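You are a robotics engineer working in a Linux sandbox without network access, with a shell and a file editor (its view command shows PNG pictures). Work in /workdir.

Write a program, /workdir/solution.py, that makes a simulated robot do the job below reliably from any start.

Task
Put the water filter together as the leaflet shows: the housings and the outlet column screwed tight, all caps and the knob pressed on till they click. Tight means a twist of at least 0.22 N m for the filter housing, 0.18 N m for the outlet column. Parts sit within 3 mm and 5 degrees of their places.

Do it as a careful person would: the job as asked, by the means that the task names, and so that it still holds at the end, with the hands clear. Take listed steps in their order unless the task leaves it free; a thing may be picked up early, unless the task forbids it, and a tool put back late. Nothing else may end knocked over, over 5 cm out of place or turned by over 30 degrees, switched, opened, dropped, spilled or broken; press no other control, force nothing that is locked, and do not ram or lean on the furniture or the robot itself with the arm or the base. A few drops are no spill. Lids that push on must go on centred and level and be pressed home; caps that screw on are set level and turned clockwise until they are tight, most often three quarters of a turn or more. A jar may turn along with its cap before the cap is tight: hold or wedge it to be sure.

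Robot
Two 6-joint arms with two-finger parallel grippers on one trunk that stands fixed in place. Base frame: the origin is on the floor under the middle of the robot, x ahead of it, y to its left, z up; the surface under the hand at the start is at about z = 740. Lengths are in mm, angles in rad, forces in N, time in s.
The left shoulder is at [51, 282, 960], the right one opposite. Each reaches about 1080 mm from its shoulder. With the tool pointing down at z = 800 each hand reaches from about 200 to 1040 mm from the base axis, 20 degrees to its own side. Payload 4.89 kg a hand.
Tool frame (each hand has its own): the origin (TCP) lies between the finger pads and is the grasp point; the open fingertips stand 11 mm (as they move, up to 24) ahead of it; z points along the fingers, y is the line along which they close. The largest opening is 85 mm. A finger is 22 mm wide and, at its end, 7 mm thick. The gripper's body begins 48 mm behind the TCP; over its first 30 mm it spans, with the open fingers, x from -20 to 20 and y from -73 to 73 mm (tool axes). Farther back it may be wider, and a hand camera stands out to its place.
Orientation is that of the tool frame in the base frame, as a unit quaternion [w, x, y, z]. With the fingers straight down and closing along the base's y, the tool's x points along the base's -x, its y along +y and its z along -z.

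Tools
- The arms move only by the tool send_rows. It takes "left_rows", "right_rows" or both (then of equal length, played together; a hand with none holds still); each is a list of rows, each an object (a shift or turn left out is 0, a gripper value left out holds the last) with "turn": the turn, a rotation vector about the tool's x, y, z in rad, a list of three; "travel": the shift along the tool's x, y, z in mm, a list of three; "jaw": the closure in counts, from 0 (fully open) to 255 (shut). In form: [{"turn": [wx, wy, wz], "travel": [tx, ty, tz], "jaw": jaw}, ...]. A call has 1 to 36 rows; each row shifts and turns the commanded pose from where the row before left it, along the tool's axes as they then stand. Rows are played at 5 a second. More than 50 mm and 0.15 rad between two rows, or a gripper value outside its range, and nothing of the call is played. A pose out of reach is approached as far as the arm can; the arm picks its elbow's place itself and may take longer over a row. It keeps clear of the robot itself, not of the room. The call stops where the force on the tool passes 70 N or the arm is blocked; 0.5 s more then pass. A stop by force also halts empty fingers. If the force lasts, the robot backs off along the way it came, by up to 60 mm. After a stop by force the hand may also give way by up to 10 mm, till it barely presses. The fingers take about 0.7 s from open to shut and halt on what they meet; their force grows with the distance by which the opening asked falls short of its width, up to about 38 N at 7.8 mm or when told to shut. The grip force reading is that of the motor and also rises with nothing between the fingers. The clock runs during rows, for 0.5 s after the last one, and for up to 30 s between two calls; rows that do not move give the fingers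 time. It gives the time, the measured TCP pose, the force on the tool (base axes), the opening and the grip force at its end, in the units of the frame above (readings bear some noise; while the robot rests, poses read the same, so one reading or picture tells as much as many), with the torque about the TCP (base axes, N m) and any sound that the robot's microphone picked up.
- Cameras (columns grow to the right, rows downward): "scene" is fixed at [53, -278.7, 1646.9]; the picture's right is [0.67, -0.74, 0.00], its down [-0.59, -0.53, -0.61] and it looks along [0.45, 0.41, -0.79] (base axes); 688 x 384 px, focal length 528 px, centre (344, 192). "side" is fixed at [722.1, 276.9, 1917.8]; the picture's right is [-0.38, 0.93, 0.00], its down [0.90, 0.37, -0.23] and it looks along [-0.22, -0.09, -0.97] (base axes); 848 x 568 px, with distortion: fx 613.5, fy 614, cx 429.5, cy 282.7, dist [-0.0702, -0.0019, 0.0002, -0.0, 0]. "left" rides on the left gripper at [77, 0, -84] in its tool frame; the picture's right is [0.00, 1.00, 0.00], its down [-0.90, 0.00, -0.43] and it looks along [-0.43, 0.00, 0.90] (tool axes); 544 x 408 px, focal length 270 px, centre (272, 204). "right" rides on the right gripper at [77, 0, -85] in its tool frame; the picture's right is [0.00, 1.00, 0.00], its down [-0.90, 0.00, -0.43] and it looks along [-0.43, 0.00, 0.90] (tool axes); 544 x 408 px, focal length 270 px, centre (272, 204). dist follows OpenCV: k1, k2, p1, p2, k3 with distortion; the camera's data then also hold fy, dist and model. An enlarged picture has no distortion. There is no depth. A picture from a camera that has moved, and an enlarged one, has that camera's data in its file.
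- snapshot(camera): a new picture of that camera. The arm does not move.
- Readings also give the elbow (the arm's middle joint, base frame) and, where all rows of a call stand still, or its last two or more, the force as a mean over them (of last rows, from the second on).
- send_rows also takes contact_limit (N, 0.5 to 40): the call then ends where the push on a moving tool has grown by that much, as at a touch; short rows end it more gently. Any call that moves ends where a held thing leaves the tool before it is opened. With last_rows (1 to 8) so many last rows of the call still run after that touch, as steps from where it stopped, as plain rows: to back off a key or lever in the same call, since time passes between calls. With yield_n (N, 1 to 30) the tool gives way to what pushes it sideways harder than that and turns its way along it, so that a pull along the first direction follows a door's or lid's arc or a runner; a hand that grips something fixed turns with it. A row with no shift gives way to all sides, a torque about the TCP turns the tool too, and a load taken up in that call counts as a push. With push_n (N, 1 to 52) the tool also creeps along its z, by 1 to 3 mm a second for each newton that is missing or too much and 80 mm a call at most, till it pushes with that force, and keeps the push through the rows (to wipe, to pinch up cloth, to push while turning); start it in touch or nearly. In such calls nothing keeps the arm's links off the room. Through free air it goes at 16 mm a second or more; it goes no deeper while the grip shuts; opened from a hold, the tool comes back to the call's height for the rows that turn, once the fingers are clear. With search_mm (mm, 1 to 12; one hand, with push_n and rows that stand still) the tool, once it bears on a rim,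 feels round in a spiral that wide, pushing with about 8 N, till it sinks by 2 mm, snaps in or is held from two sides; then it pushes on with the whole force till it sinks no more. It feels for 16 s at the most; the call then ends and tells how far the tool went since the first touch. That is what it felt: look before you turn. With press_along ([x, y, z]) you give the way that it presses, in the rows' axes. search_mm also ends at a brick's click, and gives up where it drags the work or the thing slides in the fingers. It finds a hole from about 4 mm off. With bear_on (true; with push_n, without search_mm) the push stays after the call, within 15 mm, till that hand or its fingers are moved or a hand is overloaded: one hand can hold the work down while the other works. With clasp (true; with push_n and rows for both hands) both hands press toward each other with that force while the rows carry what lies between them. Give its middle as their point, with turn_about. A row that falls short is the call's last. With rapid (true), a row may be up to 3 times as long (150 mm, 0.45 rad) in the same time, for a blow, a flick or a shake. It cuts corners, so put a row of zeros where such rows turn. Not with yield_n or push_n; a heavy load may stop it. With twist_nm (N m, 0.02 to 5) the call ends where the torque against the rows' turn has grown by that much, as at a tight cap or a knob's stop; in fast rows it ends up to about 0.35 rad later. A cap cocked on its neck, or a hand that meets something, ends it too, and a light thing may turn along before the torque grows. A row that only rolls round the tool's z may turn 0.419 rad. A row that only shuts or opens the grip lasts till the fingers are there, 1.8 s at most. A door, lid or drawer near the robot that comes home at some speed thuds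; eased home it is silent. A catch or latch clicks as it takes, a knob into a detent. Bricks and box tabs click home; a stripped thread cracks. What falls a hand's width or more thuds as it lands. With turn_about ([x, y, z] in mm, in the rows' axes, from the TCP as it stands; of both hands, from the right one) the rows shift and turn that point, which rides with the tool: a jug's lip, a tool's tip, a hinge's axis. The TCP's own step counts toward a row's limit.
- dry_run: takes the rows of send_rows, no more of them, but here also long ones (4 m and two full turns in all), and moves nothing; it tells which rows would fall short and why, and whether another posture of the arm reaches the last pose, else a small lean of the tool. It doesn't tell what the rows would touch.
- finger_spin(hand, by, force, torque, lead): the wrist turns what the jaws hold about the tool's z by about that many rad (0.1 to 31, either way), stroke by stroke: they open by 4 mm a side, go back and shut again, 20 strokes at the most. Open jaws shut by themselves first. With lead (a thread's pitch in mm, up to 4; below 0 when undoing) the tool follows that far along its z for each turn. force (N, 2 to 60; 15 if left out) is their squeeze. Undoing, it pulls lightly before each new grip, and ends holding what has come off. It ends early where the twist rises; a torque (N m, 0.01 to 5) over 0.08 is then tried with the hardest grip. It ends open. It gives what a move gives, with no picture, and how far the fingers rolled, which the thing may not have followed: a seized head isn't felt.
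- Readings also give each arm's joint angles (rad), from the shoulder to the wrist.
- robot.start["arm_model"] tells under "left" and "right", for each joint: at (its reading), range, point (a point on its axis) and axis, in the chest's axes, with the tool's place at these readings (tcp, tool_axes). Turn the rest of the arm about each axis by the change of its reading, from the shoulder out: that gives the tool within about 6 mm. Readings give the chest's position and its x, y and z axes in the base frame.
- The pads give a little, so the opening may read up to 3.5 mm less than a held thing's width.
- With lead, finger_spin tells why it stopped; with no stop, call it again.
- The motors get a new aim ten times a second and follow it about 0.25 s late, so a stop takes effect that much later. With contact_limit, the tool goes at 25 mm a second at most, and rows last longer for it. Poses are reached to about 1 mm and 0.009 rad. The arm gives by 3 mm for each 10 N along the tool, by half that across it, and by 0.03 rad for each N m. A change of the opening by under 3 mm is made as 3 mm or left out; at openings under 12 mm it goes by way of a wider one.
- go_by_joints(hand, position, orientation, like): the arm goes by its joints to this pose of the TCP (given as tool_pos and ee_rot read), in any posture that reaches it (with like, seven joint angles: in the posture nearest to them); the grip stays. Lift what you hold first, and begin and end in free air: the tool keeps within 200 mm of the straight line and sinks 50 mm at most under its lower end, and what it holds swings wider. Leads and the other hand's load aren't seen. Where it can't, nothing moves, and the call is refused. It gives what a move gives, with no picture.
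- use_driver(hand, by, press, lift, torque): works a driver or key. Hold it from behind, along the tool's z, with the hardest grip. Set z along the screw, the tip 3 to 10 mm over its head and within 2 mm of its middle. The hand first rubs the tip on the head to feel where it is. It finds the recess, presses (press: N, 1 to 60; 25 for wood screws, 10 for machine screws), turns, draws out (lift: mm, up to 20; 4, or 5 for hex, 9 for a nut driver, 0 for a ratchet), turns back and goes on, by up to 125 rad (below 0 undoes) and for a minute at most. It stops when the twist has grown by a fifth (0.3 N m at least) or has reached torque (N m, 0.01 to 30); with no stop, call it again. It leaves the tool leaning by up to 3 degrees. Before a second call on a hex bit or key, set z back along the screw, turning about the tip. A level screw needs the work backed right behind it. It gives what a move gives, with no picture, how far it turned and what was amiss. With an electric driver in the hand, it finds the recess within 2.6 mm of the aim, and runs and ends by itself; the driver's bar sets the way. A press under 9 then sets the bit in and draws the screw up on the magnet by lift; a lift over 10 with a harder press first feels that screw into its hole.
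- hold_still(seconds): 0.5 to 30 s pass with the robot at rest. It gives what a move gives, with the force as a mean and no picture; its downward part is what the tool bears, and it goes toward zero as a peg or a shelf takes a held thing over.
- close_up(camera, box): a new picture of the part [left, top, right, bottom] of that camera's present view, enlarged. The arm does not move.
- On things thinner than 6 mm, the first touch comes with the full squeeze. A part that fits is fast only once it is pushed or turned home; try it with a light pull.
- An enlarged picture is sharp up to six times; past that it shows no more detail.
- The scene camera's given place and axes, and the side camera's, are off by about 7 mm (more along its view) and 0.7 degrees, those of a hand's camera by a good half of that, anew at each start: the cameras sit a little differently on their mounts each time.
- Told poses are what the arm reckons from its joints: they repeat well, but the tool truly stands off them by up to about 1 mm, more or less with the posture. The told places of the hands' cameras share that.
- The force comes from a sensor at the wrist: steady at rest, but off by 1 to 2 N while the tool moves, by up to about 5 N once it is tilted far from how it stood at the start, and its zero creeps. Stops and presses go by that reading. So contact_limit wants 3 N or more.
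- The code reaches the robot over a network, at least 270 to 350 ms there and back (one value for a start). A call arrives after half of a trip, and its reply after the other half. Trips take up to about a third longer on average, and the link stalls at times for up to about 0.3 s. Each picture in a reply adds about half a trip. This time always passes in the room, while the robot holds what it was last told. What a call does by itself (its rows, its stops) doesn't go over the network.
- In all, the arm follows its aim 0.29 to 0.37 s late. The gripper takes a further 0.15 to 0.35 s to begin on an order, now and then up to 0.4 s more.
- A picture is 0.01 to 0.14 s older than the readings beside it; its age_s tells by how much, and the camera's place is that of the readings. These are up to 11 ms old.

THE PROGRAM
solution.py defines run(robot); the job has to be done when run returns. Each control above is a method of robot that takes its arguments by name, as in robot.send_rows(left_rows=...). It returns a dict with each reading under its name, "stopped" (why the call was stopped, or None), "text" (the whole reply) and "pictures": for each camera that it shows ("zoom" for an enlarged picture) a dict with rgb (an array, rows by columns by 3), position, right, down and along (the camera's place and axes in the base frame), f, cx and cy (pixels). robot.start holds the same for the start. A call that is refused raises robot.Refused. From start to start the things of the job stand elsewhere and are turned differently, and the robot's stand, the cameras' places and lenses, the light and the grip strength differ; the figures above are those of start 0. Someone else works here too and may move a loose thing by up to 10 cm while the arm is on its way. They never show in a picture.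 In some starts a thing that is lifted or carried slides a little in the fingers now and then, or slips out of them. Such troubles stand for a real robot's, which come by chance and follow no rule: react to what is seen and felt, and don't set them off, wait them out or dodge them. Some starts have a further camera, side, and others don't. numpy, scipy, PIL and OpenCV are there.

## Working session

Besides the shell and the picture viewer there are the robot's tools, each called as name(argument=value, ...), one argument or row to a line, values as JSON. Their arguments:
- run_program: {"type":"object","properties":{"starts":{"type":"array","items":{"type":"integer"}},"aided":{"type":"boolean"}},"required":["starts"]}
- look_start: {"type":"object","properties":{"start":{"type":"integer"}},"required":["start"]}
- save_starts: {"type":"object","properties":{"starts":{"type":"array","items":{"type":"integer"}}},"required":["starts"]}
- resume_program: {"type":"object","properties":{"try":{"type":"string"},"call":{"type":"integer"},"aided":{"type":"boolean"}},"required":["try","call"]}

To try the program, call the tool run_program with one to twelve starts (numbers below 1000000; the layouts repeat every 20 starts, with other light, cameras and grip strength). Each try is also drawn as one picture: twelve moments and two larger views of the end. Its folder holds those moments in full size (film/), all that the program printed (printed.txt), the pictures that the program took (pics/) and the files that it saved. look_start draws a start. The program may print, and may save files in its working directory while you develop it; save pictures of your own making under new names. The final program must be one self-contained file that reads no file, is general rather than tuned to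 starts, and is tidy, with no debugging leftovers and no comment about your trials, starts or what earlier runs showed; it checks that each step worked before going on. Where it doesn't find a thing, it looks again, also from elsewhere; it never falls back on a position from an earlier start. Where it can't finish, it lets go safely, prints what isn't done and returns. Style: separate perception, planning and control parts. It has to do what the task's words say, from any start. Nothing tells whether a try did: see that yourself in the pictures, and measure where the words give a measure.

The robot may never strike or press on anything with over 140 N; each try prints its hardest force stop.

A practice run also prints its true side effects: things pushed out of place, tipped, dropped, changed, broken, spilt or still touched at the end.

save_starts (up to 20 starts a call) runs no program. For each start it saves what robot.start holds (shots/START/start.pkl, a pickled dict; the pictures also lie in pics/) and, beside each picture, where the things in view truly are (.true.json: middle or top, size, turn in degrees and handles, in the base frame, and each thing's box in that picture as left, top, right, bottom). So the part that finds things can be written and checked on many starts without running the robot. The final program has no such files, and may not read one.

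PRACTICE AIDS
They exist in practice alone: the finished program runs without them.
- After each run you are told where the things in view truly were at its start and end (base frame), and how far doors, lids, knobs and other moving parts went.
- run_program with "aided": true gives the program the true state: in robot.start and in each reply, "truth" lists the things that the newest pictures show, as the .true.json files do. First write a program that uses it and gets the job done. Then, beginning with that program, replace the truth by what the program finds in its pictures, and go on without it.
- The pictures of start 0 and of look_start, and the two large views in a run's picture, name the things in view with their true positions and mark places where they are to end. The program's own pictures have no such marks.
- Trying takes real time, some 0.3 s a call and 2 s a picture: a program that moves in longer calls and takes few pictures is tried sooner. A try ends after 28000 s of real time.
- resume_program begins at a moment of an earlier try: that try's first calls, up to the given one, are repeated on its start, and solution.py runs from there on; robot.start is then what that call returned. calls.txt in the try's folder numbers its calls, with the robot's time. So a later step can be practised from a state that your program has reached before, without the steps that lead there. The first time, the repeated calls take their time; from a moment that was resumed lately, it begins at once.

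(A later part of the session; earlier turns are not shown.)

```bash
cd /workdir && cat src/32_plan.py
```

```text
SURVEY_Z = 1100.0
GRIP_DEPTH = 14.0
RAISE, ROLL = 48.0, 17.0
SWING_OPENING = 46.0
MOST_TILT = 1.0
YAWS = np.arange(24) * math.pi / 12
SMALL_PITCHES = (0.0, 0.2, -0.2, 0.35, -0.35)
STEEP_PITCHES = (0.5, -0.5, 0.65, -0.65, 0.8, -0.8, 0.95, -0.95)
FOLDED_ELBOW = 2.66


class NoWay(Exception):
    """The planner finds no way to do what is asked."""


def tool_rotation(yaw, pitch=0.0):
    return turn(UP * yaw) @ turn((0.0, pitch, 0.0)) @ DOWN


@functools.cache
def hand_skin(opening):
    return skin(hand_model(opening))


def grip_width(kind, hold):
    """What the fingers close on: the part's width or, if they hold it by its ends, its height."""
    return kind.height if abs(hold.axis[1]) > 0.8 else kind.width


def loaded_skin(kind, hold):
    return np.r_[hand_skin(round(grip_width(kind, hold))), skin(placed(kind.model, hold))]


def hold_for(kind, pitch, spin, floors):
    """The pose of a part in the frame of a tool that leans by pitch from the part's downward axis.

    floors are (lean, gap): with the part leaning so, the fingertips stay that far over its lowest point.
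    """
    slant = abs(math.sin(pitch))
    crossing = (1 - slant) * (kind.tips + GRIP_DEPTH) + slant * max(kind.tips, kind.height / 2)
    depth = min(GRIP_DEPTH, (crossing - kind.tips) / math.cos(pitch)) if abs(pitch) < 0.5 else GRIP_DEPTH
    if abs(pitch) > 2.0:
        crossing = kind.height - crossing
    for lean, gap in floors:
        tilt = min(abs(wrap(pitch + lean)), abs(wrap(pitch - lean)), MOST_TILT)
        over_floor = np.interp(lean, (0, math.pi / 2, math.pi), (crossing, kind.radius, kind.height - crossing))
        depth = min(depth, (over_floor - gap - 11 * math.sin(tilt)) / math.cos(tilt))
    rotation = tool_rotation(spin, pitch)
    tcp = UP * crossing + rotation[:, 2] * (depth - tip_reach(kind.width)) + rotation[:, 1] * kind.aside
    return Pose(tcp, rotation).inverse()


def holds_by_ends(kind):
    """The poses of a lying part in the frame of a tool that comes from above and closes on its ends."""
    tcp = np.array([min(GRIP_DEPTH, kind.radius - 5) - tip_reach(kind.height), 0.0, kind.height / 2])
    return [Pose(tcp, np.array([[0.0, 0.0, 1.0], [side, 0.0, 0.0], [0.0, side, 0.0]])).inverse() for side in (1, -1)]


def tools_for(kind, pose, hold):
    """The tool poses, fingers closing about level and not tilted too far, that hold a part so at that pose."""
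    if kind is SPOUT:
        rotations = [pose.R]
    elif abs(pose.axis[2]) > 0.75:
        sense = math.copysign(1.0, pose.axis[2])
        rotations = [turn_onto(UP, sense * pose.axis) @ turn(UP * yaw) @ (np.eye(3) if sense > 0 else DOWN) for yaw in YAWS]
    else:
        rotations = [turn(UP * (yaw_of(pose.axis) + flip)) @ turn((0.0, sign * pose.lean, 0.0)) @ turn(UP * roll)
                     for flip, sign in ((0, 1), (math.pi, -1)) for roll in (0.0, 0.15, -0.15, 0.28, -0.28)]
    tools = [Pose(pose.p, rotation) @ hold.inverse() for rotation in rotations]
    return [tool for tool in tools if -tool.axis[2] >= math.cos(MOST_TILT)]


def along_tool(hold):
    """Whether a held part's axis lies so close to the tool's that the wrist can turn it."""
    return hold.axis[2] < -math.cos(0.04) and flat_distance(hold.p - hold.axis * hold.p[2] / hold.axis[2], (0, 0)) < 3.0


def fingertip_height(tool, kind):
    """How far over the table the lowest point of the fingers is, while they hold such a part."""
    return tool.to_world(hand_skin(round(kind.width)))[:, 2].min() - TABLE_Z


def fingertips_at(point, pitch):
    """The tool poses, leaning by pitch, at which the lowest edge of the shut fingertips is at the point."""
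    edge = Pose(np.array([11.0 * np.sign(pitch), 0, -tip_reach(0.0)]))
    return [Pose(point, tool_rotation(yaw, pitch)) @ edge for yaw in YAWS]


def close_view(part):
    """The middle and the size of a picture that shows a part closely."""
    if part.kind is SPOUT:
        return part.pose.to_world((40.0, 0.0, 20.0)), 150.0
    return part.middle, 1.1 * math.hypot(2 * part.kind.radius, part.kind.height) + 30


def sweep(start, end, extra_turn=0.0, step=45.0, bulge=np.zeros(3)):
    """Poses after start up to end, a row apart; extra_turn about the vertical takes the long way round."""
    swing = wrap(yaw_of(end.R[:, 1]) - yaw_of(start.R[:, 1])) + extra_turn
    rest = turn_of(start.R.T @ turn(-UP * swing) @ end.R)
    length = np.linalg.norm(end.p - start.p) + math.pi * np.linalg.norm(bulge)
    count = math.ceil(max(length / step, (abs(swing) + np.linalg.norm(rest)) / 0.14, 1e-3))
    return [Pose(start.p + share * (end.p - start.p) + math.sin(math.pi * share) * bulge,
                 turn(UP * share * swing) @ start.R @ turn(share * rest)) for share in np.arange(1, count + 1) / count]


def approach_rise(part):
    """How far over its grasp the open hand waits, so that the fingertips clear the part's top."""
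    return max(RAISE, abs(part.pose.axis[2]) * (part.kind.height - part.kind.tips) + 20)


def descent(start, end):
    """Poses straight down to end, closer together at the heights where things stand."""
    between = Pose(at_height(end.p, np.clip(TABLE_Z + TALLEST_THING + 50, end.p[2], start.p[2])), end.R)
    return sweep(start, between) + sweep(between, end, step=16.0)


def hover_rise(step, hold, stack_top):
    """How far over its seat a held part waits, so that the camera sees past it to the guide."""
    camera_height = (hold.inverse() @ CAMERA).p[2]
    needed = step.kind.radius + min(step.guide.radius, 8.0) + 2
    sight = 30.0 if step.kind is SEAL else min(camera_height * needed / (CAMERA.p[0] - needed), 85.0)
    return max(step.entry + sight, stack_top + 22) - step.seat


@dataclass
class Transfer:
    """Taking a part with one hand to its seat or, if staged, to a free spot from where it gets there."""
    hand: str
    part: Part
    hold: Pose
    pick: Pose
    opening: float
    cost: float
    place: Pose = None
    staged: bool = False


@dataclass
class Nudge:
    """Rolling a lying part out of a tight place under the shut fingertips; they reach over its top by overlap."""
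    hand: str
    part: Part
    start: Pose
    way: np.ndarray
    overlap: float


class Planner:
    """Plans for one arm at a time, with the other at its rest. shunned holds what has proved to be blocked."""

    def __init__(self, scene, kinematics):
        self.scene, self.kinematics, self.shunned, self.shunned_spots = scene, kinematics, [], []
        self.rest = {"left": Pose(np.array([330.0, min(520.0, scene.left_wall - 230), SURVEY_Z]), DOWN),
                     "right": Pose(np.array([330.0, -480.0, SURVEY_Z]), DOWN)}
        self.other_arm = {hand: kinematics[other].solids(self.rest[other], 30.0) for hand, other in (HANDS, HANDS[::-1])}

    def clearance(self, hand, poses, body, without=None):
        """For each tool pose the room round the body's points and the arm (below 0 out of reach), and the joints."""
        positions, rotations = np.array([pose.p for pose in poses]), np.array([pose.R for pose in poses])
        joints, easy, links = self.kinematics[hand].solve(positions, rotations)
        room = np.full(len(poses), -50.0)
        if easy.any():
            points = positions[easy, None] + np.einsum("nij,mj->nmi", rotations[easy], body)
            starts, ends = links[easy, :, :1], links[easy, :, 1:]
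            spheres, radii = starts + np.linspace(0, 1, 7)[:, None] * (ends - starts), LINK_RADII[:, None]
            things, ground = self.scene.obstacles(without), self.scene.ground()
            stand, other_arm = self.scene.ROBOT_STAND, self.other_arm[hand]
            over_ground = distance_to(ground, points, 25.0).min(1)
            room[easy] = np.min([
                distance_to(things + stand + other_arm, points, 25.0).min(1),
                np.where(over_ground > 0.2, distance_to(ground, points + UP * 6, 25.0).min(1), -1),
                (distance_to(things + ground + stand[:1], spheres[:, :5], 100.0) - radii[:5]).min((1, 2)) - 6,
                (distance_to(other_arm, spheres, 120.0) - radii).min((1, 2)) - 24,
                distance_to_line(points[:, ::4], starts[:, -1], ends[:, -1]).min(1) - LINK_RADII[-1] - 20], axis=0)
        return room, joints

    def costs(self, hand, tools, rises, opening, without=None):
        """How awkward it is to come straight down to each tool pose; infinite where it cannot be done."""
        poses = [tool.shifted(UP * rise) for tool in tools for rise in rises]
        room, joints = self.clearance(hand, poses, hand_skin(round(opening)), without)
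        room, roll = room.reshape(len(tools), -1).min(1), joints[::len(rises), 5]
        fold = np.maximum(joints[::len(rises), 2] - FOLDED_ELBOW, 0)
        slant = np.abs([tool.R[2, 1] for tool in tools])
        blocked = [sum(whose == hand and flat_distance(pose.p, tool.p) < 30 and angle_between(pose, tool) < 0.4
                       for whose, pose in self.shunned) for tool in tools]
        cost = 0.2 * (10 - np.minimum(room, 10)) + 0.12 * roll ** 2 + 12 * fold + 4 * slant + 5 * np.array(blocked)
        return np.where(room >= 2.0, cost, np.inf)

    def best_pick(self, hand, part, hold):
        """Cost, tool pose and opening of the best way to take a part with this hold."""
        tools, best = tools_for(part.kind, part.pose, hold), (np.inf, None, None)
        for spare, penalty in ((14.0 if part.kind.aside else 20.0, 0.0), (9.0, 0.7)):
            if tools and best[0] > penalty + 0.5:
                opening = grip_width(part.kind, hold) + spare
                costs = penalty + self.costs(hand, tools, (0, 15, 30, approach_rise(part)), opening, part)
                best = min(best, (costs.min(), tools[costs.argmin()], opening), key=lambda option: option[0])
        return best

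    def stack_top(self, step):
        return max(piece.at.p[2] + piece.span[1] for piece in self.scene.assembly(step.x))

    def best_mount(self, hand, step, hold, without):
        """Cost and tool pose of the best way to bring a part with this hold to its seat."""
        seat = seat_pose(self.scene.base, step, step.seat)
        tools, top = tools_for(step.kind, seat, hold), hover_rise(step, hold, self.stack_top(step))
        hides_guide = step.kind is SPOUT and abs(yaw_of(hold.R[:, 0])) < 0.35
        if hides_guide or not tools:
            return np.inf, None
        lowest = step.entry + 4 - fingertip_height(tools[0], step.kind) if step.kind.is_ring else 0.0
        rises = np.linspace(lowest, top, 2 + int((top - lowest) / 25))
        costs = self.costs(hand, tools, rises, step.kind.width + 11, without)
        guide = seat_pose(self.scene.base, step, step.entry).p
        others = [piece for piece in self.scene.things(without) if flat_distance(piece.at.p, guide) > 1]
        for i in np.flatnonzero(np.isfinite(costs)):
            sight = np.linspace(guide, (tools[i] @ CAMERA).p + UP * top, 30)
            costs[i] += 0.25 * (10 - np.clip(distance_to(others, sight).min(), -10, 10))
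        return costs.min(), tools[costs.argmin()]

    @staticmethod
    def holds(part, pitches, put_lean=None):
        on_rail = part.kind.is_ring and abs(part.level - part.kind.rest) < 2
        floors = [(part.pose.lean, -5.0 if on_rail else 1.0)]
        floors += [(put_lean, -1.0)] if put_lean is not None and not part.kind.is_ring else []
        spins = [side + swing for side in (0, math.pi) for swing in (0, -0.5, 0.5)] if part.kind is SPOUT else [0.0]
        return [(pitch, hold_for(part.kind, pitch, spin, floors)) for pitch in pitches for spin in spins]

    def direct(self, step, part, hand_costs):
        """The best transfer that takes a roughly upright part straight to its seat, or None."""
        best = None
        pitches = (0.0,) if step.fixing == "screw" else SMALL_PITCHES
        for hand, (pitch, hold) in itertools.product(HANDS, self.holds(part, pitches) if part.pose.lean < 0.6 else ()):
            cost = hand_costs[hand] + (15 if part.kind.is_ring else 6) * abs(pitch)
            if best is None or cost + 0.5 < best.cost:
                pick_cost, pick, opening = self.best_pick(hand, part, hold)
                mount_cost, place = self.best_mount(hand, step, hold, part) if pick else (np.inf, None)
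                if cost + pick_cost + mount_cost < (best.cost if best else np.inf):
                    best = Transfer(hand, part, hold, pick, opening, cost + pick_cost + mount_cost, place)
        return best

    def hold_tiers(self, part, lean):
        """Lists of (penalty, hold) with which a part can be put down at that lean, the usual ones first."""
        kind, halfway = part.kind, (part.pose.lean + lean) / 2

        def pitched(offsets):
            return [(3 * abs(offset), hold) for offset in offsets for sign in ((1, -1) if halfway > 0.2 else (1,))
                    for _, hold in self.holds(part, (sign * (halfway + offset),), lean)]

        if abs(part.pose.lean - lean) > 0.4:
            yield pitched((0.0, 0.17, -0.17))
            yield pitched((0.35, -0.35))
            return
        yield pitched(SMALL_PITCHES)
        shifts = [(side * 6.0, 0.0, 0.0) for side in (-1, 1)]
        yield [(1 + penalty, hold.shifted(shift)) for penalty, hold in pitched(SMALL_PITCHES[:3]) for shift in shifts]
        if lean and kind.height > 50:
            yield [(1 + penalty, hold.shifted(hold.axis * share * kind.height))
                   for penalty, hold in pitched(SMALL_PITCHES[:3]) for share in (0.22, 0.44)]
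        if lean and kind.height < 75:
            yield [(1.0, hold.shifted(shift)) for hold in holds_by_ends(kind) for shift in [np.zeros(3)] + shifts]
        yield pitched(STEEP_PITCHES)

    def picks(self, part, hand_costs, lean):
        """The ways to take a part so that it can be put down upright (lean 0) or on its side, the best first."""
        picks = []
        for tier in self.hold_tiers(part, lean):
            for hand, (penalty, hold) in itertools.product(HANDS, tier):
                cost, pick, opening = self.best_pick(hand, part, hold)
                if pick:
                    picks.append(Transfer(hand, part, hold, pick, opening, cost + hand_costs[hand] + penalty))
            if any(pick.cost < 2.0 for pick in picks):
                break
        return sorted(picks, key=lambda pick: pick.cost)

    def free_spots(self, kind, near, without):
        """Bare places on the table, the roomy ones close to the given points first."""
        spots = GRID[::14, ::14][within(self.scene.table, 55 + kind.radius)[::14, ::14]]
        solids = self.scene.things(without) + self.scene.ground()[1:]
        solids += [rod(at_height(spot, TABLE_Z), at_height(spot, TABLE_Z + 60), 70.0) for spot in self.shunned_spots]
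        room = np.min([distance_to(solids, spots + UP * height, 120.0) for height in (8, 60)], axis=0) - kind.radius
        detour = sum(np.linalg.norm((spots - point)[:, :2], axis=1) for point in near)
        detour += 5 * np.maximum(70 - room, 0) + 2 * np.maximum(spots[:, 1] - self.scene.left_wall + 260, 0)
        return [spots[i] for i in np.argsort(detour) if room[i] > 22]

    def best_put(self, hand, kind, pose, hold, without):
        """Cost and tool pose of the best way to put a held part down at that pose."""
        tools = tools_for(kind, pose, hold)
        if not tools:
            return np.inf, None
        lowest = max(3.0, 2 - fingertip_height(tools[0], kind)) if kind.is_ring else 3.0
        costs = self.costs(hand, tools, (lowest, 25, RAISE + 20), grip_width(kind, hold) + 16, without)
        return costs.min(), tools[costs.argmin()]

    def staged(self, step, part, hand_costs, lean, spots):
        """The best transfer that puts a part on one of the spots, so that it gets on from there; or None."""
        kind, best = part.kind, None
        picks = self.picks(part, hand_costs, lean)[:6]
        yaws = (0.0, math.pi, math.pi / 2, -math.pi / 2) if lean or kind is SPOUT else (0.0,)
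        for rank, (spot, yaw) in enumerate(itertools.product(spots[:8] + spots[8:120:4], yaws)):
            if not picks or best and best.cost < picks[0].cost + 1.0 + 0.25 * rank / len(yaws):
                break
            there = Part(kind, resting(kind, spot, lean, yaw))
            if distance_to(self.scene.things(part) + self.scene.ground()[1:], skin(there.pieces)).min() < 20:
                continue
            for pick in picks:
                put_cost, place = self.best_put(pick.hand, kind, there.pose, pick.hold, part)
                if put_cost < 3.0:
                    with self.scene.supposing([part], [there]), contextlib.suppress(NoWay):
                        onward = self.picks(there, hand_costs, 0.0) if lean else [self.direct(step, there, hand_costs)]
                        cost = pick.cost + put_cost + (onward[0].cost / 2 if any(onward) else np.inf)
                        if cost < (best.cost if best else np.inf):
                            start, end = (pose.shifted(UP * RAISE) for pose in (pick.pick, place))
                            self.route(pick.hand, self.rest[pick.hand], start, hand_skin(round(pick.opening)), there)
                            self.route(pick.hand, start, end, loaded_skin(kind, pick.hold), there)
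                            best = replace(pick, cost=cost, place=place, staged=True)
                    break
        return best

    def restaged(self, step, part, hand_costs, shun=()):
        """A transfer that stands a part up, or else lays it down, on a free spot away from the given points; or None."""
        spots = self.free_spots(part.kind, (part.middle, seat_pose(self.scene.base, step, 0.0).p), part)
        spots = [spot for spot in spots if all(flat_distance(spot, point) > 170 for point in shun)]
        for lean in [0.0] * (part.pose.lean < 2.2) + [math.pi / 2] * (part.pose.lean > 0.7 and not part.kind.is_ring):
            fresh = [spot for spot in spots if abs(part.pose.lean - lean) > 0.4 or flat_distance(spot, part.middle) > 60]
            if option := self.staged(step, part, hand_costs, lean, fresh):
                return option
        return None

    def onward(self, step, hand_costs):
        """A transfer that brings a part for this step to its seat, or nearer to it; or None."""
        goal = seat_pose(self.scene.base, step, 0.0).p
        parts = sorted(self.scene.loose_for(step), key=lambda part: flat_distance(part.middle, goal))
        options = [option for part in parts if (option := self.direct(step, part, hand_costs))]
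        if options:
            return min(options, key=lambda option: option.cost)
        return next((option for part in parts if (option := self.restaged(step, part, hand_costs))), None)

    def clearing(self, step, hand_costs):
        """A transfer that puts aside a part that stands in this step's way, or None."""
        points = [seat_pose(self.scene.base, step, 0.0).p] + [part.middle for part in self.scene.loose_for(step)]

        def gap(part):
            return min(flat_distance(part.middle, point) for point in points) - part.middle[2] + TABLE_Z

        near = sorted((part for part in self.scene.loose if part.kind is not step.kind and gap(part) < 110), key=gap)
        for count in range(1, len(near) + 1):
            with self.scene.supposing(near[:count], []):
                helps = self.onward(step, hand_costs) or any(map(self.nudge, self.scene.loose_for(step)))
            for part in near[:count][::-1] if helps else ():
                its_step = [other for other in leaflet_steps() if other.kind is part.kind][-1]
                if option := self.restaged(its_step, part, hand_costs, points):
                    return option
        return None

    def nudge(self, part):
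        """A way to roll a lying part to where there is more room round it, or None."""
        solids, body = self.scene.things(part) + self.scene.ground()[1:], skin(part.pieces)
        body = body[body[:, 2] > part.middle[2] - 1]
        ways = [side * heading(yaw_of(part.pose.axis) + math.pi / 2) for side in (-1, 1)]
        way = max(ways, key=lambda way: distance_to(solids, body + way * ROLL).mean())
        if abs(part.pose.axis[2]) > 0.3 or not self.scene.is_on_table(part.middle + way * 80):
            return None
        top = part.middle + UP * (part.kind.radius + tip_reach(0.0))
        for overlap, hand in itertools.product((20.0, 14.0, 9.0, 6.0, 3.5), HANDS):
            tools = [Pose(top + way * (FINGER_WIDTH / 2 - overlap), tool_rotation(yaw_of(way) + flip)) for flip in (0.0, math.pi)]
            costs = sum(self.costs(hand, [tool.shifted(way * along) for tool in tools], (0, 20, RAISE), 0.0, part)
                        for along in (0.0, 14.0 + overlap))
            if np.isfinite(costs.min()):
                return Nudge(hand, part, tools[costs.argmin()], way, overlap)
        return None

    def next_move(self, step, busy_hand):
        """The transfer or nudge that takes this step on."""
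        hand_costs = {hand: 0.0 if hand == busy_hand else 0.4 for hand in HANDS}
        move = self.onward(step, hand_costs) or next(filter(None, map(self.nudge, self.scene.loose_for(step))), None)
        move = move or self.clearing(step, hand_costs)
        if move is None:
            raise NoWay(f"no grasp reaches the {step.kind.name}")
        return move

    def setting_down(self, hand, kind, hold, near):
        """A tool pose that stands a held part, or else lays it or stands it on its top, on a free spot."""
        spots = self.free_spots(kind, (near,), None)
        spots = spots[:40] + spots[40::8]
        for lean, yaw in [(0.0, 0.0)] + [(math.pi / 2, yaw) for yaw in YAWS[:12:3]] + [(math.pi, 0.0)]:
            options = [self.best_put(hand, kind, resting(kind, spot, lean, yaw), hold, None) for spot in spots]
            costs = [cost + 0.04 * rank for rank, (cost, _) in enumerate(options)]
            if np.isfinite(costs).any():
                return options[np.argmin(costs)][1]
        raise NoWay(f"no free spot for the {kind.name}")

    def touch(self, hand, step, tool, side):
        """A pose near the tool's at which the shut fingertips lie on the seated part.

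        That is at its middle or, if the guide stands out there, next to the guide toward side.
        """
        top = seat_pose(self.scene.base, step, step.seat + step.kind.height).p
        if step.is_pierced:
            aside = step.guide.radius + 1.2 + FINGER_WIDTH / 2
            options = [[Pose(top + aside * heading(yaw) + UP * tip_reach(0.0), tool_rotation(yaw + flip))
                        for flip in (0.0, math.pi)] for yaw in side + np.array([0.0, 0.4, -0.4, 0.8, -0.8, 1.6, -1.6])]
        else:
            options = [fingertips_at(top, pitch) for pitch in SMALL_PITCHES]
        for tools in options:
            costs = self.costs(hand, tools, (18, 30, RAISE), 0.0)
            costs += 0.2 * np.array([angle_between(option, tool) for option in tools])
            if np.isfinite(costs.min()):
                return tools[costs.argmin()]
        raise NoWay(f"no room to press on the {step.kind.name}")

    def swing(self, hand, seat, askew):
        """The tool poses that take the seated spout's arm between the fingers from that far askew to its bearing; or None."""
        bearings = [seat @ Pose(np.zeros(3), turn(UP * angle)) for angle in np.linspace(askew, 0, 2 + int(abs(askew) / 0.12))]
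        for pitch in SMALL_PITCHES:
            arcs = [[bearing @ Pose(SPOUT_CREST, tool_rotation(flip, pitch)) @ Pose(UP * (8 - tip_reach(SPOUT_ARM)))
                     for bearing in bearings] for flip in (0.0, math.pi)]
            costs = [self.costs(hand, arc, (0, RAISE), SWING_OPENING).sum() for arc in arcs]
            if np.isfinite(min(costs)):
                return arcs[np.argmin(costs)]
        return None

    def viewpoint(self, hand, point):
        """A tool pose from which the camera has a wide view of the table round the point, or None."""
        for back, z in ((0, 1030), (0, 1080), (70, 1030), (70, 1080), (150, 1030), (220, 1030)):
            position = (max(point[0] - back, 290), min(point[1], self.scene.left_wall - 210), z)
            pose = Pose(np.array(position, float), tool_rotation(0.0, 0.12 if back < 100 else 0.0))
            if self.clearance(hand, [pose], hand_skin(85))[0][0] > 15:
                return pose
        return None

    def standpoints(self, hand, point):
        """Up to three tool poses from which the camera sees the point from near by and from different sides."""
        options = []
        for yaw in YAWS[::2]:
            poses = [Pose(at_height(point, z) - back * heading(yaw), tool_rotation(yaw))
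                     for z in point[2] + np.array([170, 220, 280]) for back in (50, 0, 110)]
            room, joints = self.clearance(hand, poses, hand_skin(85))
            eyes = [(pose @ CAMERA).p for pose in poses]
            options += [(pose, eye) for pose, eye, free, fold in zip(poses, eyes, room, joints[:, 2]) if free > 15 and fold < FOLDED_ELBOW
                        and distance_to(self.scene.things(), np.linspace(eye, point, 30)[:-2]).min() > 0][:1]
        groups = itertools.combinations(options, min(len(options), 3))
        group = max(groups, key=lambda group: min((math.dist(a[1], b[1]) for a, b in itertools.combinations(group, 2)), default=0))
        return [pose for pose, _ in group]

    def route(self, hand, start, goal, body, without=None):
        """The legs of a clear path: up as little as will do, across, and down."""
        middle, lowest, best = (start.p + goal.p) / 2, min(start.p[2], goal.p[2]), (-1.0, None)
        inward = min(self.scene.left_wall - 330 - middle[1], 0.0)
        bulges = np.array([(0, 0, 0), (430 - middle[0], inward, 0), (600 - middle[0], inward, 0)])
        for height, bulge in itertools.product(np.arange(lowest, max(lowest + 1, 1170), 25.0), bulges):
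            above = [Pose(at_height(pose.p, max(height, pose.p[2])), pose.R) for pose in (start, goal)]
            for extra_turn in (0.0, 2 * math.pi, -2 * math.pi):
                across = sweep(*above, extra_turn, bulge=bulge)
                legs = [sweep(start, above[0]), across, descent(above[1], goal)]
                poses = [start] + [pose for leg in legs for pose in leg]
                joints, easy, _ = self.kinematics[hand].solve(np.array([pose.p for pose in poses]),
                                                              np.array([pose.R for pose in poses]))
                if easy[2:].all() and np.abs(np.diff(joints, axis=0)).max() < 1.0:
                    dense = [pose for a, b in zip([above[0]] + across, across) for pose in sweep(a, b, step=20.0)]
                    room = self.clearance(hand, dense, body, without)[0].min()
                    up, down = (self.clearance(hand, [end] + sweep(end, top, step=20.0), body, without)[0]
                                for end, top in zip((start, goal), above))
                    if up.min() >= min(up[0] - 1.0, 1.0) and down.min() >= 1.0 and room > best[0] + 2:
                        best = room, legs
                    break
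            if best[0] >= 18.0:
                break
        if best[1] is None:
            raise NoWay("no clear path")
        return best[1]
```

```bash
cd /workdir && sed -n 185,212p src/12_kit.py; echo ------; cat src/25_stray.py src/26_measure.py src/28_scene.py; grep -n "count" src/24_survey.py
```

```text
    lead: float = 0.0
    torque: float = 0.0

    @property
    def is_pierced(self):
        """Whether the guide stands out of the seated part's top."""
        return self.entry > self.seat + self.kind.height


def leaflet_steps():
    inlet, outlet = STUDS
    risers = [chamfered(6.0, 122.0, 134.0, 1.0, 3.9, ((3.9, 134.0), (6.0, 131.0)), (x, 0, 0)) for x in BOSS_X]
    pin = chamfered(6.9, 172.5, 183.0, 1.0, at=(OUTLET_X, 0, 0))
    steps = [Step(INLET_CAP, INLET_X, inlet, 44.0, 36.0, DECK, "snap")]
    steps += [Step(SEAL, x, boss, BOSS_TOP, 47.5, DECK, "drop") for x, boss in zip(BOSS_X, BOSSES)]
    steps += [Step(RISER, x, boss, BOSS_TOP, 34.0, 34.0, "slide") for x, boss in zip(BOSS_X, BOSSES)]
    steps += [Step(kind, x, riser, 134.0, BOSS_TOP, BOSS_TOP, "slide") for kind, x, riser in zip(CARTRIDGES, BOSS_X, risers)]
    steps += [Step(RETAINER, x, riser, 134.0, 126.0, 121.4, "snap") for x, riser in zip(BOSS_X, risers)]
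    steps += [Step(HOUSING, x, boss, BOSS_TOP, 43.4, 37.0, "screw", 2.3, 0.36) for x, boss in zip(BOSS_X, BOSSES)]
    return steps + [Step(WASHER, OUTLET_X, outlet, 49.0, 43.0, DECK, "drop"),
                    Step(COLUMN, OUTLET_X, outlet, 49.0, 45.0, 37.0, "screw", 1.45, 0.30),
                    Step(SPOUT, OUTLET_X, pin, 183.0, 152.0, 152.0, "slide"),
                    Step(KNOB, OUTLET_X, pin, 183.0, 176.0, 172.3, "snap")]


def seat_pose(base, step, height):
    """Where the step's part stands at that height; its x points to the base's labelled side."""
    return base @ Pose(np.array([step.x, 0.0, height]), turn(-UP * math.pi / 2))
------


# --------------------------------------------------------------------------------------
# Perception: a part that has fallen or been moved
# --------------------------------------------------------------------------------------

POSE_COUNT = 6144


def cylinder_outlines(view, feet, axes, radius, length):
    """For many poses of a cylinder, points round its outline in the view and the outward directions there."""
    sight = unit(feet + axes * length / 2 - view.pose.p)
    side = unit(np.cross(axes, sight) + 1e-9)
    ahead, rim = np.cross(sight, side), np.cross(axes, side)
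    rim *= np.sign(dot(rim, ahead))[:, None]
    stretches = np.linspace(0, length, 2 + int(length / 14))
    arcs = np.linspace(0, math.pi, 3 + int(radius / 5))[1:-1]
    angles = np.r_[0 * stretches, 0 * stretches + math.pi, arcs, -arcs][:, None]
    heights = np.r_[stretches, stretches, 0 * arcs + length, 0 * arcs][:, None]
    across = np.cos(angles) * side[:, None]
    points = feet[:, None] + heights * axes[:, None] + radius * (across + np.sin(angles) * rim[:, None])
    return points, across + np.sin(angles) * ahead[:, None]


def resemblance(kind, feet, rotations, view, masks, blur):
    """How well a view's colours and edges, blurred by so many mm, bear out each of many poses of a part."""
    axes, pixel, colours, edges = rotations[:, :, 2], view.pixel_size(feet.mean(0)), [], []
    for patch in kind.patches:
        mask = cv2.GaussianBlur(masks[patch.colour], (0, 0), blur / pixel)
        core = feet[:, None] + patch.core @ rotations.transpose(0, 2, 1)
        points, outward = cylinder_outlines(view, feet + axes * patch.low, axes, patch.radius, patch.high - patch.low)
        uv = view.project(points)
        normals = unit(view.project(points + outward) - uv)
        inside, around = (sample(mask, where, cv2.BORDER_CONSTANT).mean(1)
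                          for where in (view.project(core), uv + normals * (2 + blur) / pixel))
        colours.append(inside - 0.5 * patch.stands_out * around)
        strength = view.edge_strength(uv, normals, max(FINE_BLUR, round(0.7 * blur / pixel, 1)))
        edges.append(strength / (strength + 8))
    return jointly(colours) * (0.15 + np.concatenate(edges, 1).mean(1))


class Search(Survey):
    """Views in which a part of one kind is looked for, however it has come to rest."""

    def __init__(self, views, tone, kind, scene):
        super().__init__(views, tone)
        self.kind, self.known, self.floors = kind, scene.things(), scene.floors()
        self.ignore(scene.lookalikes(kind))

    def spots(self, expected):
        """The points at which the views agree on a blob of the mark's colour and size."""
        patch = self.kind.patches[0]
        size = math.hypot(patch.radius, (patch.high - patch.low) / 2)
        heights = np.arange(4.0, BOSS_TOP + patch.high + 80 * bool(self.kind.socket), 7.0)
        planes = (self.layers(patch.colour, height) for height in heights)
        scores = np.stack([contrast(np.float32(values.sum(0) / (seen.sum(0) + 1)), annulus(0, size),
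                                    annulus(size + 4, size + 14)) for values, seen in planes], -1)
        return [GRID[i] + UP * heights[scores[i].argmax()] for i in peaks(scores.max(-1) * expected, size + 20, 0.02, 8)]

    def rough_poses(self, spot, views):
        """Distinct poses with the mark near the spot: many are varied at random, and the worse half dropped in turn."""
        kind, random = self.kind, np.random.default_rng(0)
        masks = [{patch.colour: np.float32(self.masks[i][patch.colour] * self.clear[i]) for patch in kind.patches}
                 for i in map(self.views.index, views)]
        spine = np.concatenate([piece.at.to_world(np.outer(piece.span, UP)) for piece in kind.model])
        rotations = Rotation.from_quat(random.normal(size=(POSE_COUNT // 4, 4))).as_matrix()
        marks = np.tile(spot, (len(rotations), 1))
        for blur in (4.0, 4.0, 3.0, 2.0, 1.5, 1.0, 1.0):
            count = POSE_COUNT // len(marks)
            stride = blur * random.uniform(size=(POSE_COUNT, 1)) * (np.arange(POSE_COUNT) % count > 0)[:, None]
            marks = np.repeat(marks, count, 0) + 2.0 * stride * random.normal(size=(POSE_COUNT, 3))
            rotations = turn(0.04 * stride * random.normal(size=(POSE_COUNT, 3))) @ np.repeat(rotations, count, 0)
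            feet = marks - rotations @ kind.mark
            sunk = -distance_to(self.floors, feet[:, None] + spine @ rotations.transpose(0, 2, 1), 1.0).min(1)
            scores = sum(resemblance(kind, feet, rotations, *seen, blur) for seen in zip(views, masks)) * ramp(sunk, 6, 0)
            best = np.arange(0, POSE_COUNT, count) + scores.reshape(-1, count).argmax(1)
            best = best[np.argsort(-scores[best])[:len(best) // 2]]
            marks, rotations = marks[best], rotations[best]
        poses, told_by = [], [0, 2] if kind is SPOUT else [2]
        for mark, rotation in zip(marks, rotations):
            if all((np.abs((rotation * pose.R).sum(0))[told_by] < 0.97).any() for pose in poses):
                poses.append(Pose(mark - rotation @ kind.mark, rotation))
        return poses[:3] + [Pose(marks[0] - kind.mark)] * bool(kind.socket)

    def judged(self, pose, views):
        """The part that the views show near a pose; one that nothing known bears counts for less."""
        fit = fit_part(Part(self.kind, pose), views, 2.5, self.known, freely=True)
        part = Part(self.kind, fit.pose)
        borne = distance_to(self.floors + self.known, skin(part.pieces), 20.0).min() < 12
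        looks = likeness(part, self.views, self.masks, self.clear)
        return replace(part, score=math.sqrt(looks) * fit.support * (1.0 if borne else 0.5))

    def best_at(self, spot, poses=()):
        """The likeliest part with its mark near the spot, or at one of the given poses."""
        views = self.nearest_views(spot, 4)
        parts = [self.judged(pose, views) for pose in (self.rough_poses(spot, views) + list(poses) if views else ())]
        return max(parts, key=lambda part: part.score, default=Part(self.kind, Pose(spot - self.kind.mark), 0.0))

    def made_out(self, guess):
        """The part that close views show near a guess. A cap looks much alike from all sides, so each is tried."""
        best = self.best_at(guess.mark, [guess.pose, upright(guess.middle)])
        if self.kind.socket:
            levels = (0.0, best.middle[2] - TABLE_Z - self.kind.radius)
            poses = [resting(self.kind, best.middle, math.pi / 2, yaw, level) for yaw in YAWS for level in levels]
            best = max([self.judged(pose, self.views) for pose in poses] + [best], key=lambda part: part.score)
        return max(best, self.judged(best.pose, self.views), key=lambda part: part.score)

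    def guesses(self, expected):
        """The parts that the views may show, the likeliest first."""
        parts = [self.best_at(spot) for spot in self.spots(expected)]
        parts += [self.judged(part.pose, self.nearest_views(part.middle, 4) or self.views)
                  for lying in {False, self.kind is HOUSING} for part in self.find(self.kind, expected, self.known, lying)[:2]]
        return apart([replace(part, score=part.score * value_at(expected, part.middle)) for part in parts])


def at_rest(part):
    """The part with an end up that may be its top, and lying or standing level where it nearly does."""
    kind, pose = part.kind, part.pose
    if len(kind.patches) == 1 and kind is not SPOUT and pose.axis[2] < 0:
        pose = part.upended.pose
    lean, yaw = pose.lean, yaw_of(pose.axis)
    nearest = math.pi / 2 * round(2 * lean / math.pi)
    if abs(lean - nearest) > min(0.14, 3.0 / max(kind.height, 2 * kind.radius)) or kind is SPOUT and nearest:
        return replace(part, pose=pose)
    level = part.middle[2] - Part(kind, resting(kind, part.middle, nearest)).middle[2]
    level = next((floor for floor in (0.0, kind.rest, DECK, BOSS_TOP) if abs(level - floor) < 3.0), level)
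    return replace(part, pose=resting(kind, part.middle, nearest, yaw_of(pose.R[:, 0]) if kind is SPOUT else yaw, level))


# --------------------------------------------------------------------------------------
# Perception: close measurements
# --------------------------------------------------------------------------------------

def calibrate(stations, base):
    """A hand camera's true pose on its mount, relative to the told one, from views of the bosses.

    stations are lists of views taken with the TCP at one place; base is roughly known.
    """
    sightings = []
    for station, views in enumerate(stations):
        for view, boss in itertools.product(views, BOSSES):
            if view.contains(view.project(base.to_world(boss.at.p + UP * BOSS_TOP)), 20):
                fit = fit_solid([view], [boss], [base], (10, 10, 5, 0, 0, 0), 12, size_sigma=0)
                points, tangents = view.outline(placed([boss], fit.pose))
                if fit.support > 0.45:
                    sightings.append((view, station, fit.pose.to_local(points), view.match_edges(points, tangents, 1.5)))

    def unpack(x):
        return Pose(x[:3], turn(x[3:6])), Pose(base.p + [x[6], x[7], 0], turn(UP * x[8]) @ base.R), x[9:].reshape(-1, 3)

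    def residuals(x):
        correction, pose, offsets = unpack(x)
        terms = [x[:3] / 5, x[3:6] / 0.008, x[6:9] / (20, 20, 0.1), x[9:] / 0.25]
        for view, station, points, (edges, normals, weight) in sightings:
            error = dot(view.project(pose.to_world(points) + offsets[station], view.told @ correction) - edges, normals)
            terms.append(error / np.sqrt(1 + np.abs(error)) * np.sqrt(weight * 30 / len(error)) / 0.4)
        return np.concatenate(terms)

    return unpack(least_squares(residuals, np.zeros(9 + 3 * len(stations))).x)[:2]


def likelier(expected, other, lead):
    """The expected fit, unless the other has more support by that lead."""
    return other if other.support > expected.support + lead else expected


def fit_held(view, tool, kind, hold):
    """Where a held part lies in the tool's frame; it is taken to have stayed unless it has clearly slid."""
    model = placed(kind.model, hold)
    if kind.squash:
        model = [replace(piece, squash=1 - kind.squash / kind.width) for piece in model]
    droop = 0.08 if kind.aside else 0.006
    twist = 0.1 if kind is SPOUT else 0.04 if kind.aside else 0.0
    size_sigma = 0.03 if kind.squash else 0.005
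    stayed = fit_solid([view], model, [tool], (0.4, 0.4, 0.5, droop, 0.015, twist), 3.0, (), tool.R, size_sigma)
    guesses = [tool @ Pose(np.zeros(3), turn((0.0, tilt, 0.0))) for tilt in (0.0, -0.1, 0.1, -0.22, 0.22, -0.36, 0.36)]
    slid = fit_solid([view], model, guesses, (2.5, 0.6, 5.0, droop, 0.1, twist), 10.0, (), tool.R, size_sigma)
    fit = likelier(stayed, slid, 0.0 if np.linalg.norm(stayed.pose.p - tool.p) > 2.0 else 0.06)
    return replace(fit, pose=tool.inverse() @ fit.pose @ hold)


def fit_seated(view, kind, seat, others):
    """Where a part lies that has been let go on its guide; a ring may hang cocked."""
    twist, lean = 0.15 * (kind is SPOUT), 0.1 if kind.is_ring else 0.01
    home = fit_solid([view], kind.model, [seat], (0.5, 0.5, 0.7, 0.01, 0.01, twist), 2.0, others)
    guesses = [seat.shifted(UP * rise) for rise in (4.0, 8.0, 12.0, 16.0)]
    if kind.is_ring:
        hangs = (13.0, 0.15, 0.0), (9.0, 0.3, 0.03), (12.0, 0.42, 0.07), (13.5, 0.46, 0.2), (13.5, 0.46, 0.38)
        guesses += [Pose(seat.p + UP * rise + aside * kind.radius * low, turn(tilt * np.cross(UP, low)))
                    for rise, tilt, aside in hangs for low in map(heading, np.arange(12) * math.pi / 6)]
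    return likelier(home, fit_solid([view], kind.model, guesses, (1.5, 1.5, 4, lean, lean, twist), 3.0, others), 0.06)


def shows_socket(view, part):
    """Whether a cap that is taken for upright has its hole on top."""
    radius, top = part.kind.socket, part.kind.height
    rim = Round(((radius, top - 0.1), (radius, top)), rims=((radius, top),), sides=False)
    return fit_solid([view], [rim], [part.pose], (0.5, 0.5, 0.3, 0, 0, 0), 1.0, size_sigma=0.02).support > 0.3


def fit_guide(view, base, stack, guide, others):
    """The base's pose as the stack at one place shows it, and as the guide on top alone does."""
    whole = fit_solid([view], stack, [base], (6, 6, 0.4, 0, 0, 0), 12.0, others)
    if any(guide is piece for piece in BASE_MODEL):
        return whole, whole.pose
    wider = placed([piece for piece in stack if piece.radius > guide.radius + 1], whole.pose)
    alone = fit_solid([view], [guide], [whole.pose], (1, 1, 0.3, 0, 0, 0), 1.2, others + wider)
    return whole, alone.pose if alone.support > LEAST_SUPPORT else whole.pose


class Scene:
    """What is known of the workplace. The poses of the fitted parts are in the base's frame."""
    ROBOT_STAND = [block((-200, 165), (-510, 510), (0, 799))] + [
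        rod((60, side * 420, 799), (60, side * 420, 1030), 76.0) for side in (-1, 1)]

    def __init__(self, table, leaflets, base, heights):
        self.table, self.base = table, base
        depth, length, _ = table.half
        walls = [block((depth, depth + 200), (-2000, 2000), (0, 1500)),
                 block((-2000, 2000), (length, length + 200), (0, 1500))]
        self.leaflets, self.left_wall = leaflets, table.at.p[1] + length
        self.walls = placed(walls, table.at)
        self.relief, self.rail = Relief(heights), []
        self.loose, self.fitted = [], []

    def add_kit(self, parts, heights):
        """Takes in the parts found; what covers the table round those in holders is the low holder."""
        self.loose = list(parts)
        for part in parts:
            if part.kind.holder:
                reach, height = part.kind.holder
                near = np.linalg.norm((GRID - part.pose.p)[..., :2], axis=2) < reach
                heights = np.where(near, np.minimum(heights, height), heights)
        self.relief = Relief(heights)
        rings = np.array([part.pose.p for part in parts if part.kind.is_ring])
        if len(rings) > 2:
            middle = rings.mean(0)
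            frame = upright(middle, 0.0, yaw_of(np.linalg.svd(rings - middle)[2][0]))
            along = frame.to_local(rings)[:, 0]
            self.rail = placed([block((along.min() - 35, along.max() + 35), (-7, 7), (0, SEAL.rest))], frame)

    def loose_of(self, kind):
        return [part for part in self.loose if part.kind is kind]

    def loose_for(self, step):
        """The loose parts that may serve for this step: one that lies on its guide must be the one."""
        parts, guide = self.loose_of(step.kind), seat_pose(self.base, step, step.seat).p
        return [part for part in parts if flat_distance(part.middle, guide) < step.kind.radius + step.guide.radius] or parts

    def lacks(self, kind):
        """Whether a part of this kind is neither fitted nor known to lie anywhere."""
        return sum(part.kind is kind for part in self.loose + self.fitted) < kind.count

    def lies_seated(self, step):
        """The loose ring that has dropped to this step's seat by itself, or None."""
        seat = seat_pose(self.base, step, step.seat)
        return next((part for part in self.loose_of(step.kind) if step.fixing == "drop" and part.pose.lean < 0.07
                     and np.linalg.norm(part.pose.p - seat.p) < 2.5), None)

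    def is_on_table(self, point):
        return (np.abs(self.table.at.to_local(point))[:2] < self.table.half[:2]).all()

    def assembly(self, x=None):
        """The pieces on the base in its own frame; with x, those at that place only."""
        pieces = BASE_MODEL + [piece for part in self.fitted for piece in part.pieces]
        return [piece for piece in pieces if x is None or flat_distance(piece.at.p, (x, 0)) < 1]

    def obstacles(self, without=None):
        """The solids that the hand keeps clear of on all sides."""
        parts = [part for part in self.loose if part is not without]
        parts += [replace(part, pose=self.base @ part.pose) for part in self.fitted]
        return self.walls + self.leaflets + placed(STUDS, self.base) + [piece for part in parts for piece in part.pieces]

    def things(self, without=None):
        return self.obstacles(without) + placed(BOSSES, self.base)

    def floors(self):
        return [self.table] + self.rail + placed([SLAB], self.base)

    def ground(self):
        """The solids that fingertips may come close to from above."""
        return self.floors() + [self.relief] + placed(BOSSES, self.base)

    def lookalikes(self, kind):
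        """The known things that show in the colours of such a part; the leaflets' print begins over their foot."""
        hues = {patch.hue for patch in kind.patches}
        parts = self.loose + [replace(part, pose=self.base @ part.pose) for part in self.fitted]
        parts = [part for part in parts if kind is SPOUT or any(patch.hue in hues for patch in part.kind.patches)]
        fixed = BASE_MODEL if kind is SPOUT else STUDS if "yellow" in hues else []
        prints = [replace(sheet, at=sheet.at @ Pose(UP * 15)) for sheet in self.leaflets]
        return prints + placed(fixed, self.base) + [piece for part in parts for piece in part.pieces]

    @contextlib.contextmanager
    def supposing(self, gone, instead):
        """For a while, the scene without some of its loose parts and with others instead."""
        loose, self.loose = self.loose, [part for part in self.loose if part not in gone] + instead
        try:
            yield
        finally:
            self.loose = loose
50:def peaks(score, spacing, least, count):
53:    while len(found) < count and score.max() > least:
131:        labels, count = ndimage.label(ndimage.binary_opening(self.empty(0.0)[0], np.ones((5, 5))))
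132:        sizes = np.bincount(labels.ravel())[1:]
143:        labels, count = ndimage.label(ndimage.binary_opening(covered, np.ones((20, 60))))
145:        for label in range(1, count + 1):
163:    def nearest_views(self, point, count):
169:        return [self.views[i] for i in order[:count] if worth(i) < 1e4]
189:            count = math.ceil((patch.high - patch.low) / 25)
190:            plane = self.plane(patch.colour, *(level + np.linspace(patch.low, patch.high, 2 * count + 1)[1::2]))
220:        for i in peaks(score * expected, kind.radius + 14, 0.12, 16 if lying else kind.count + 3):
244:            found = self.find(kind, expected, known, lying=kind is HOUSING)[:kind.count]
```

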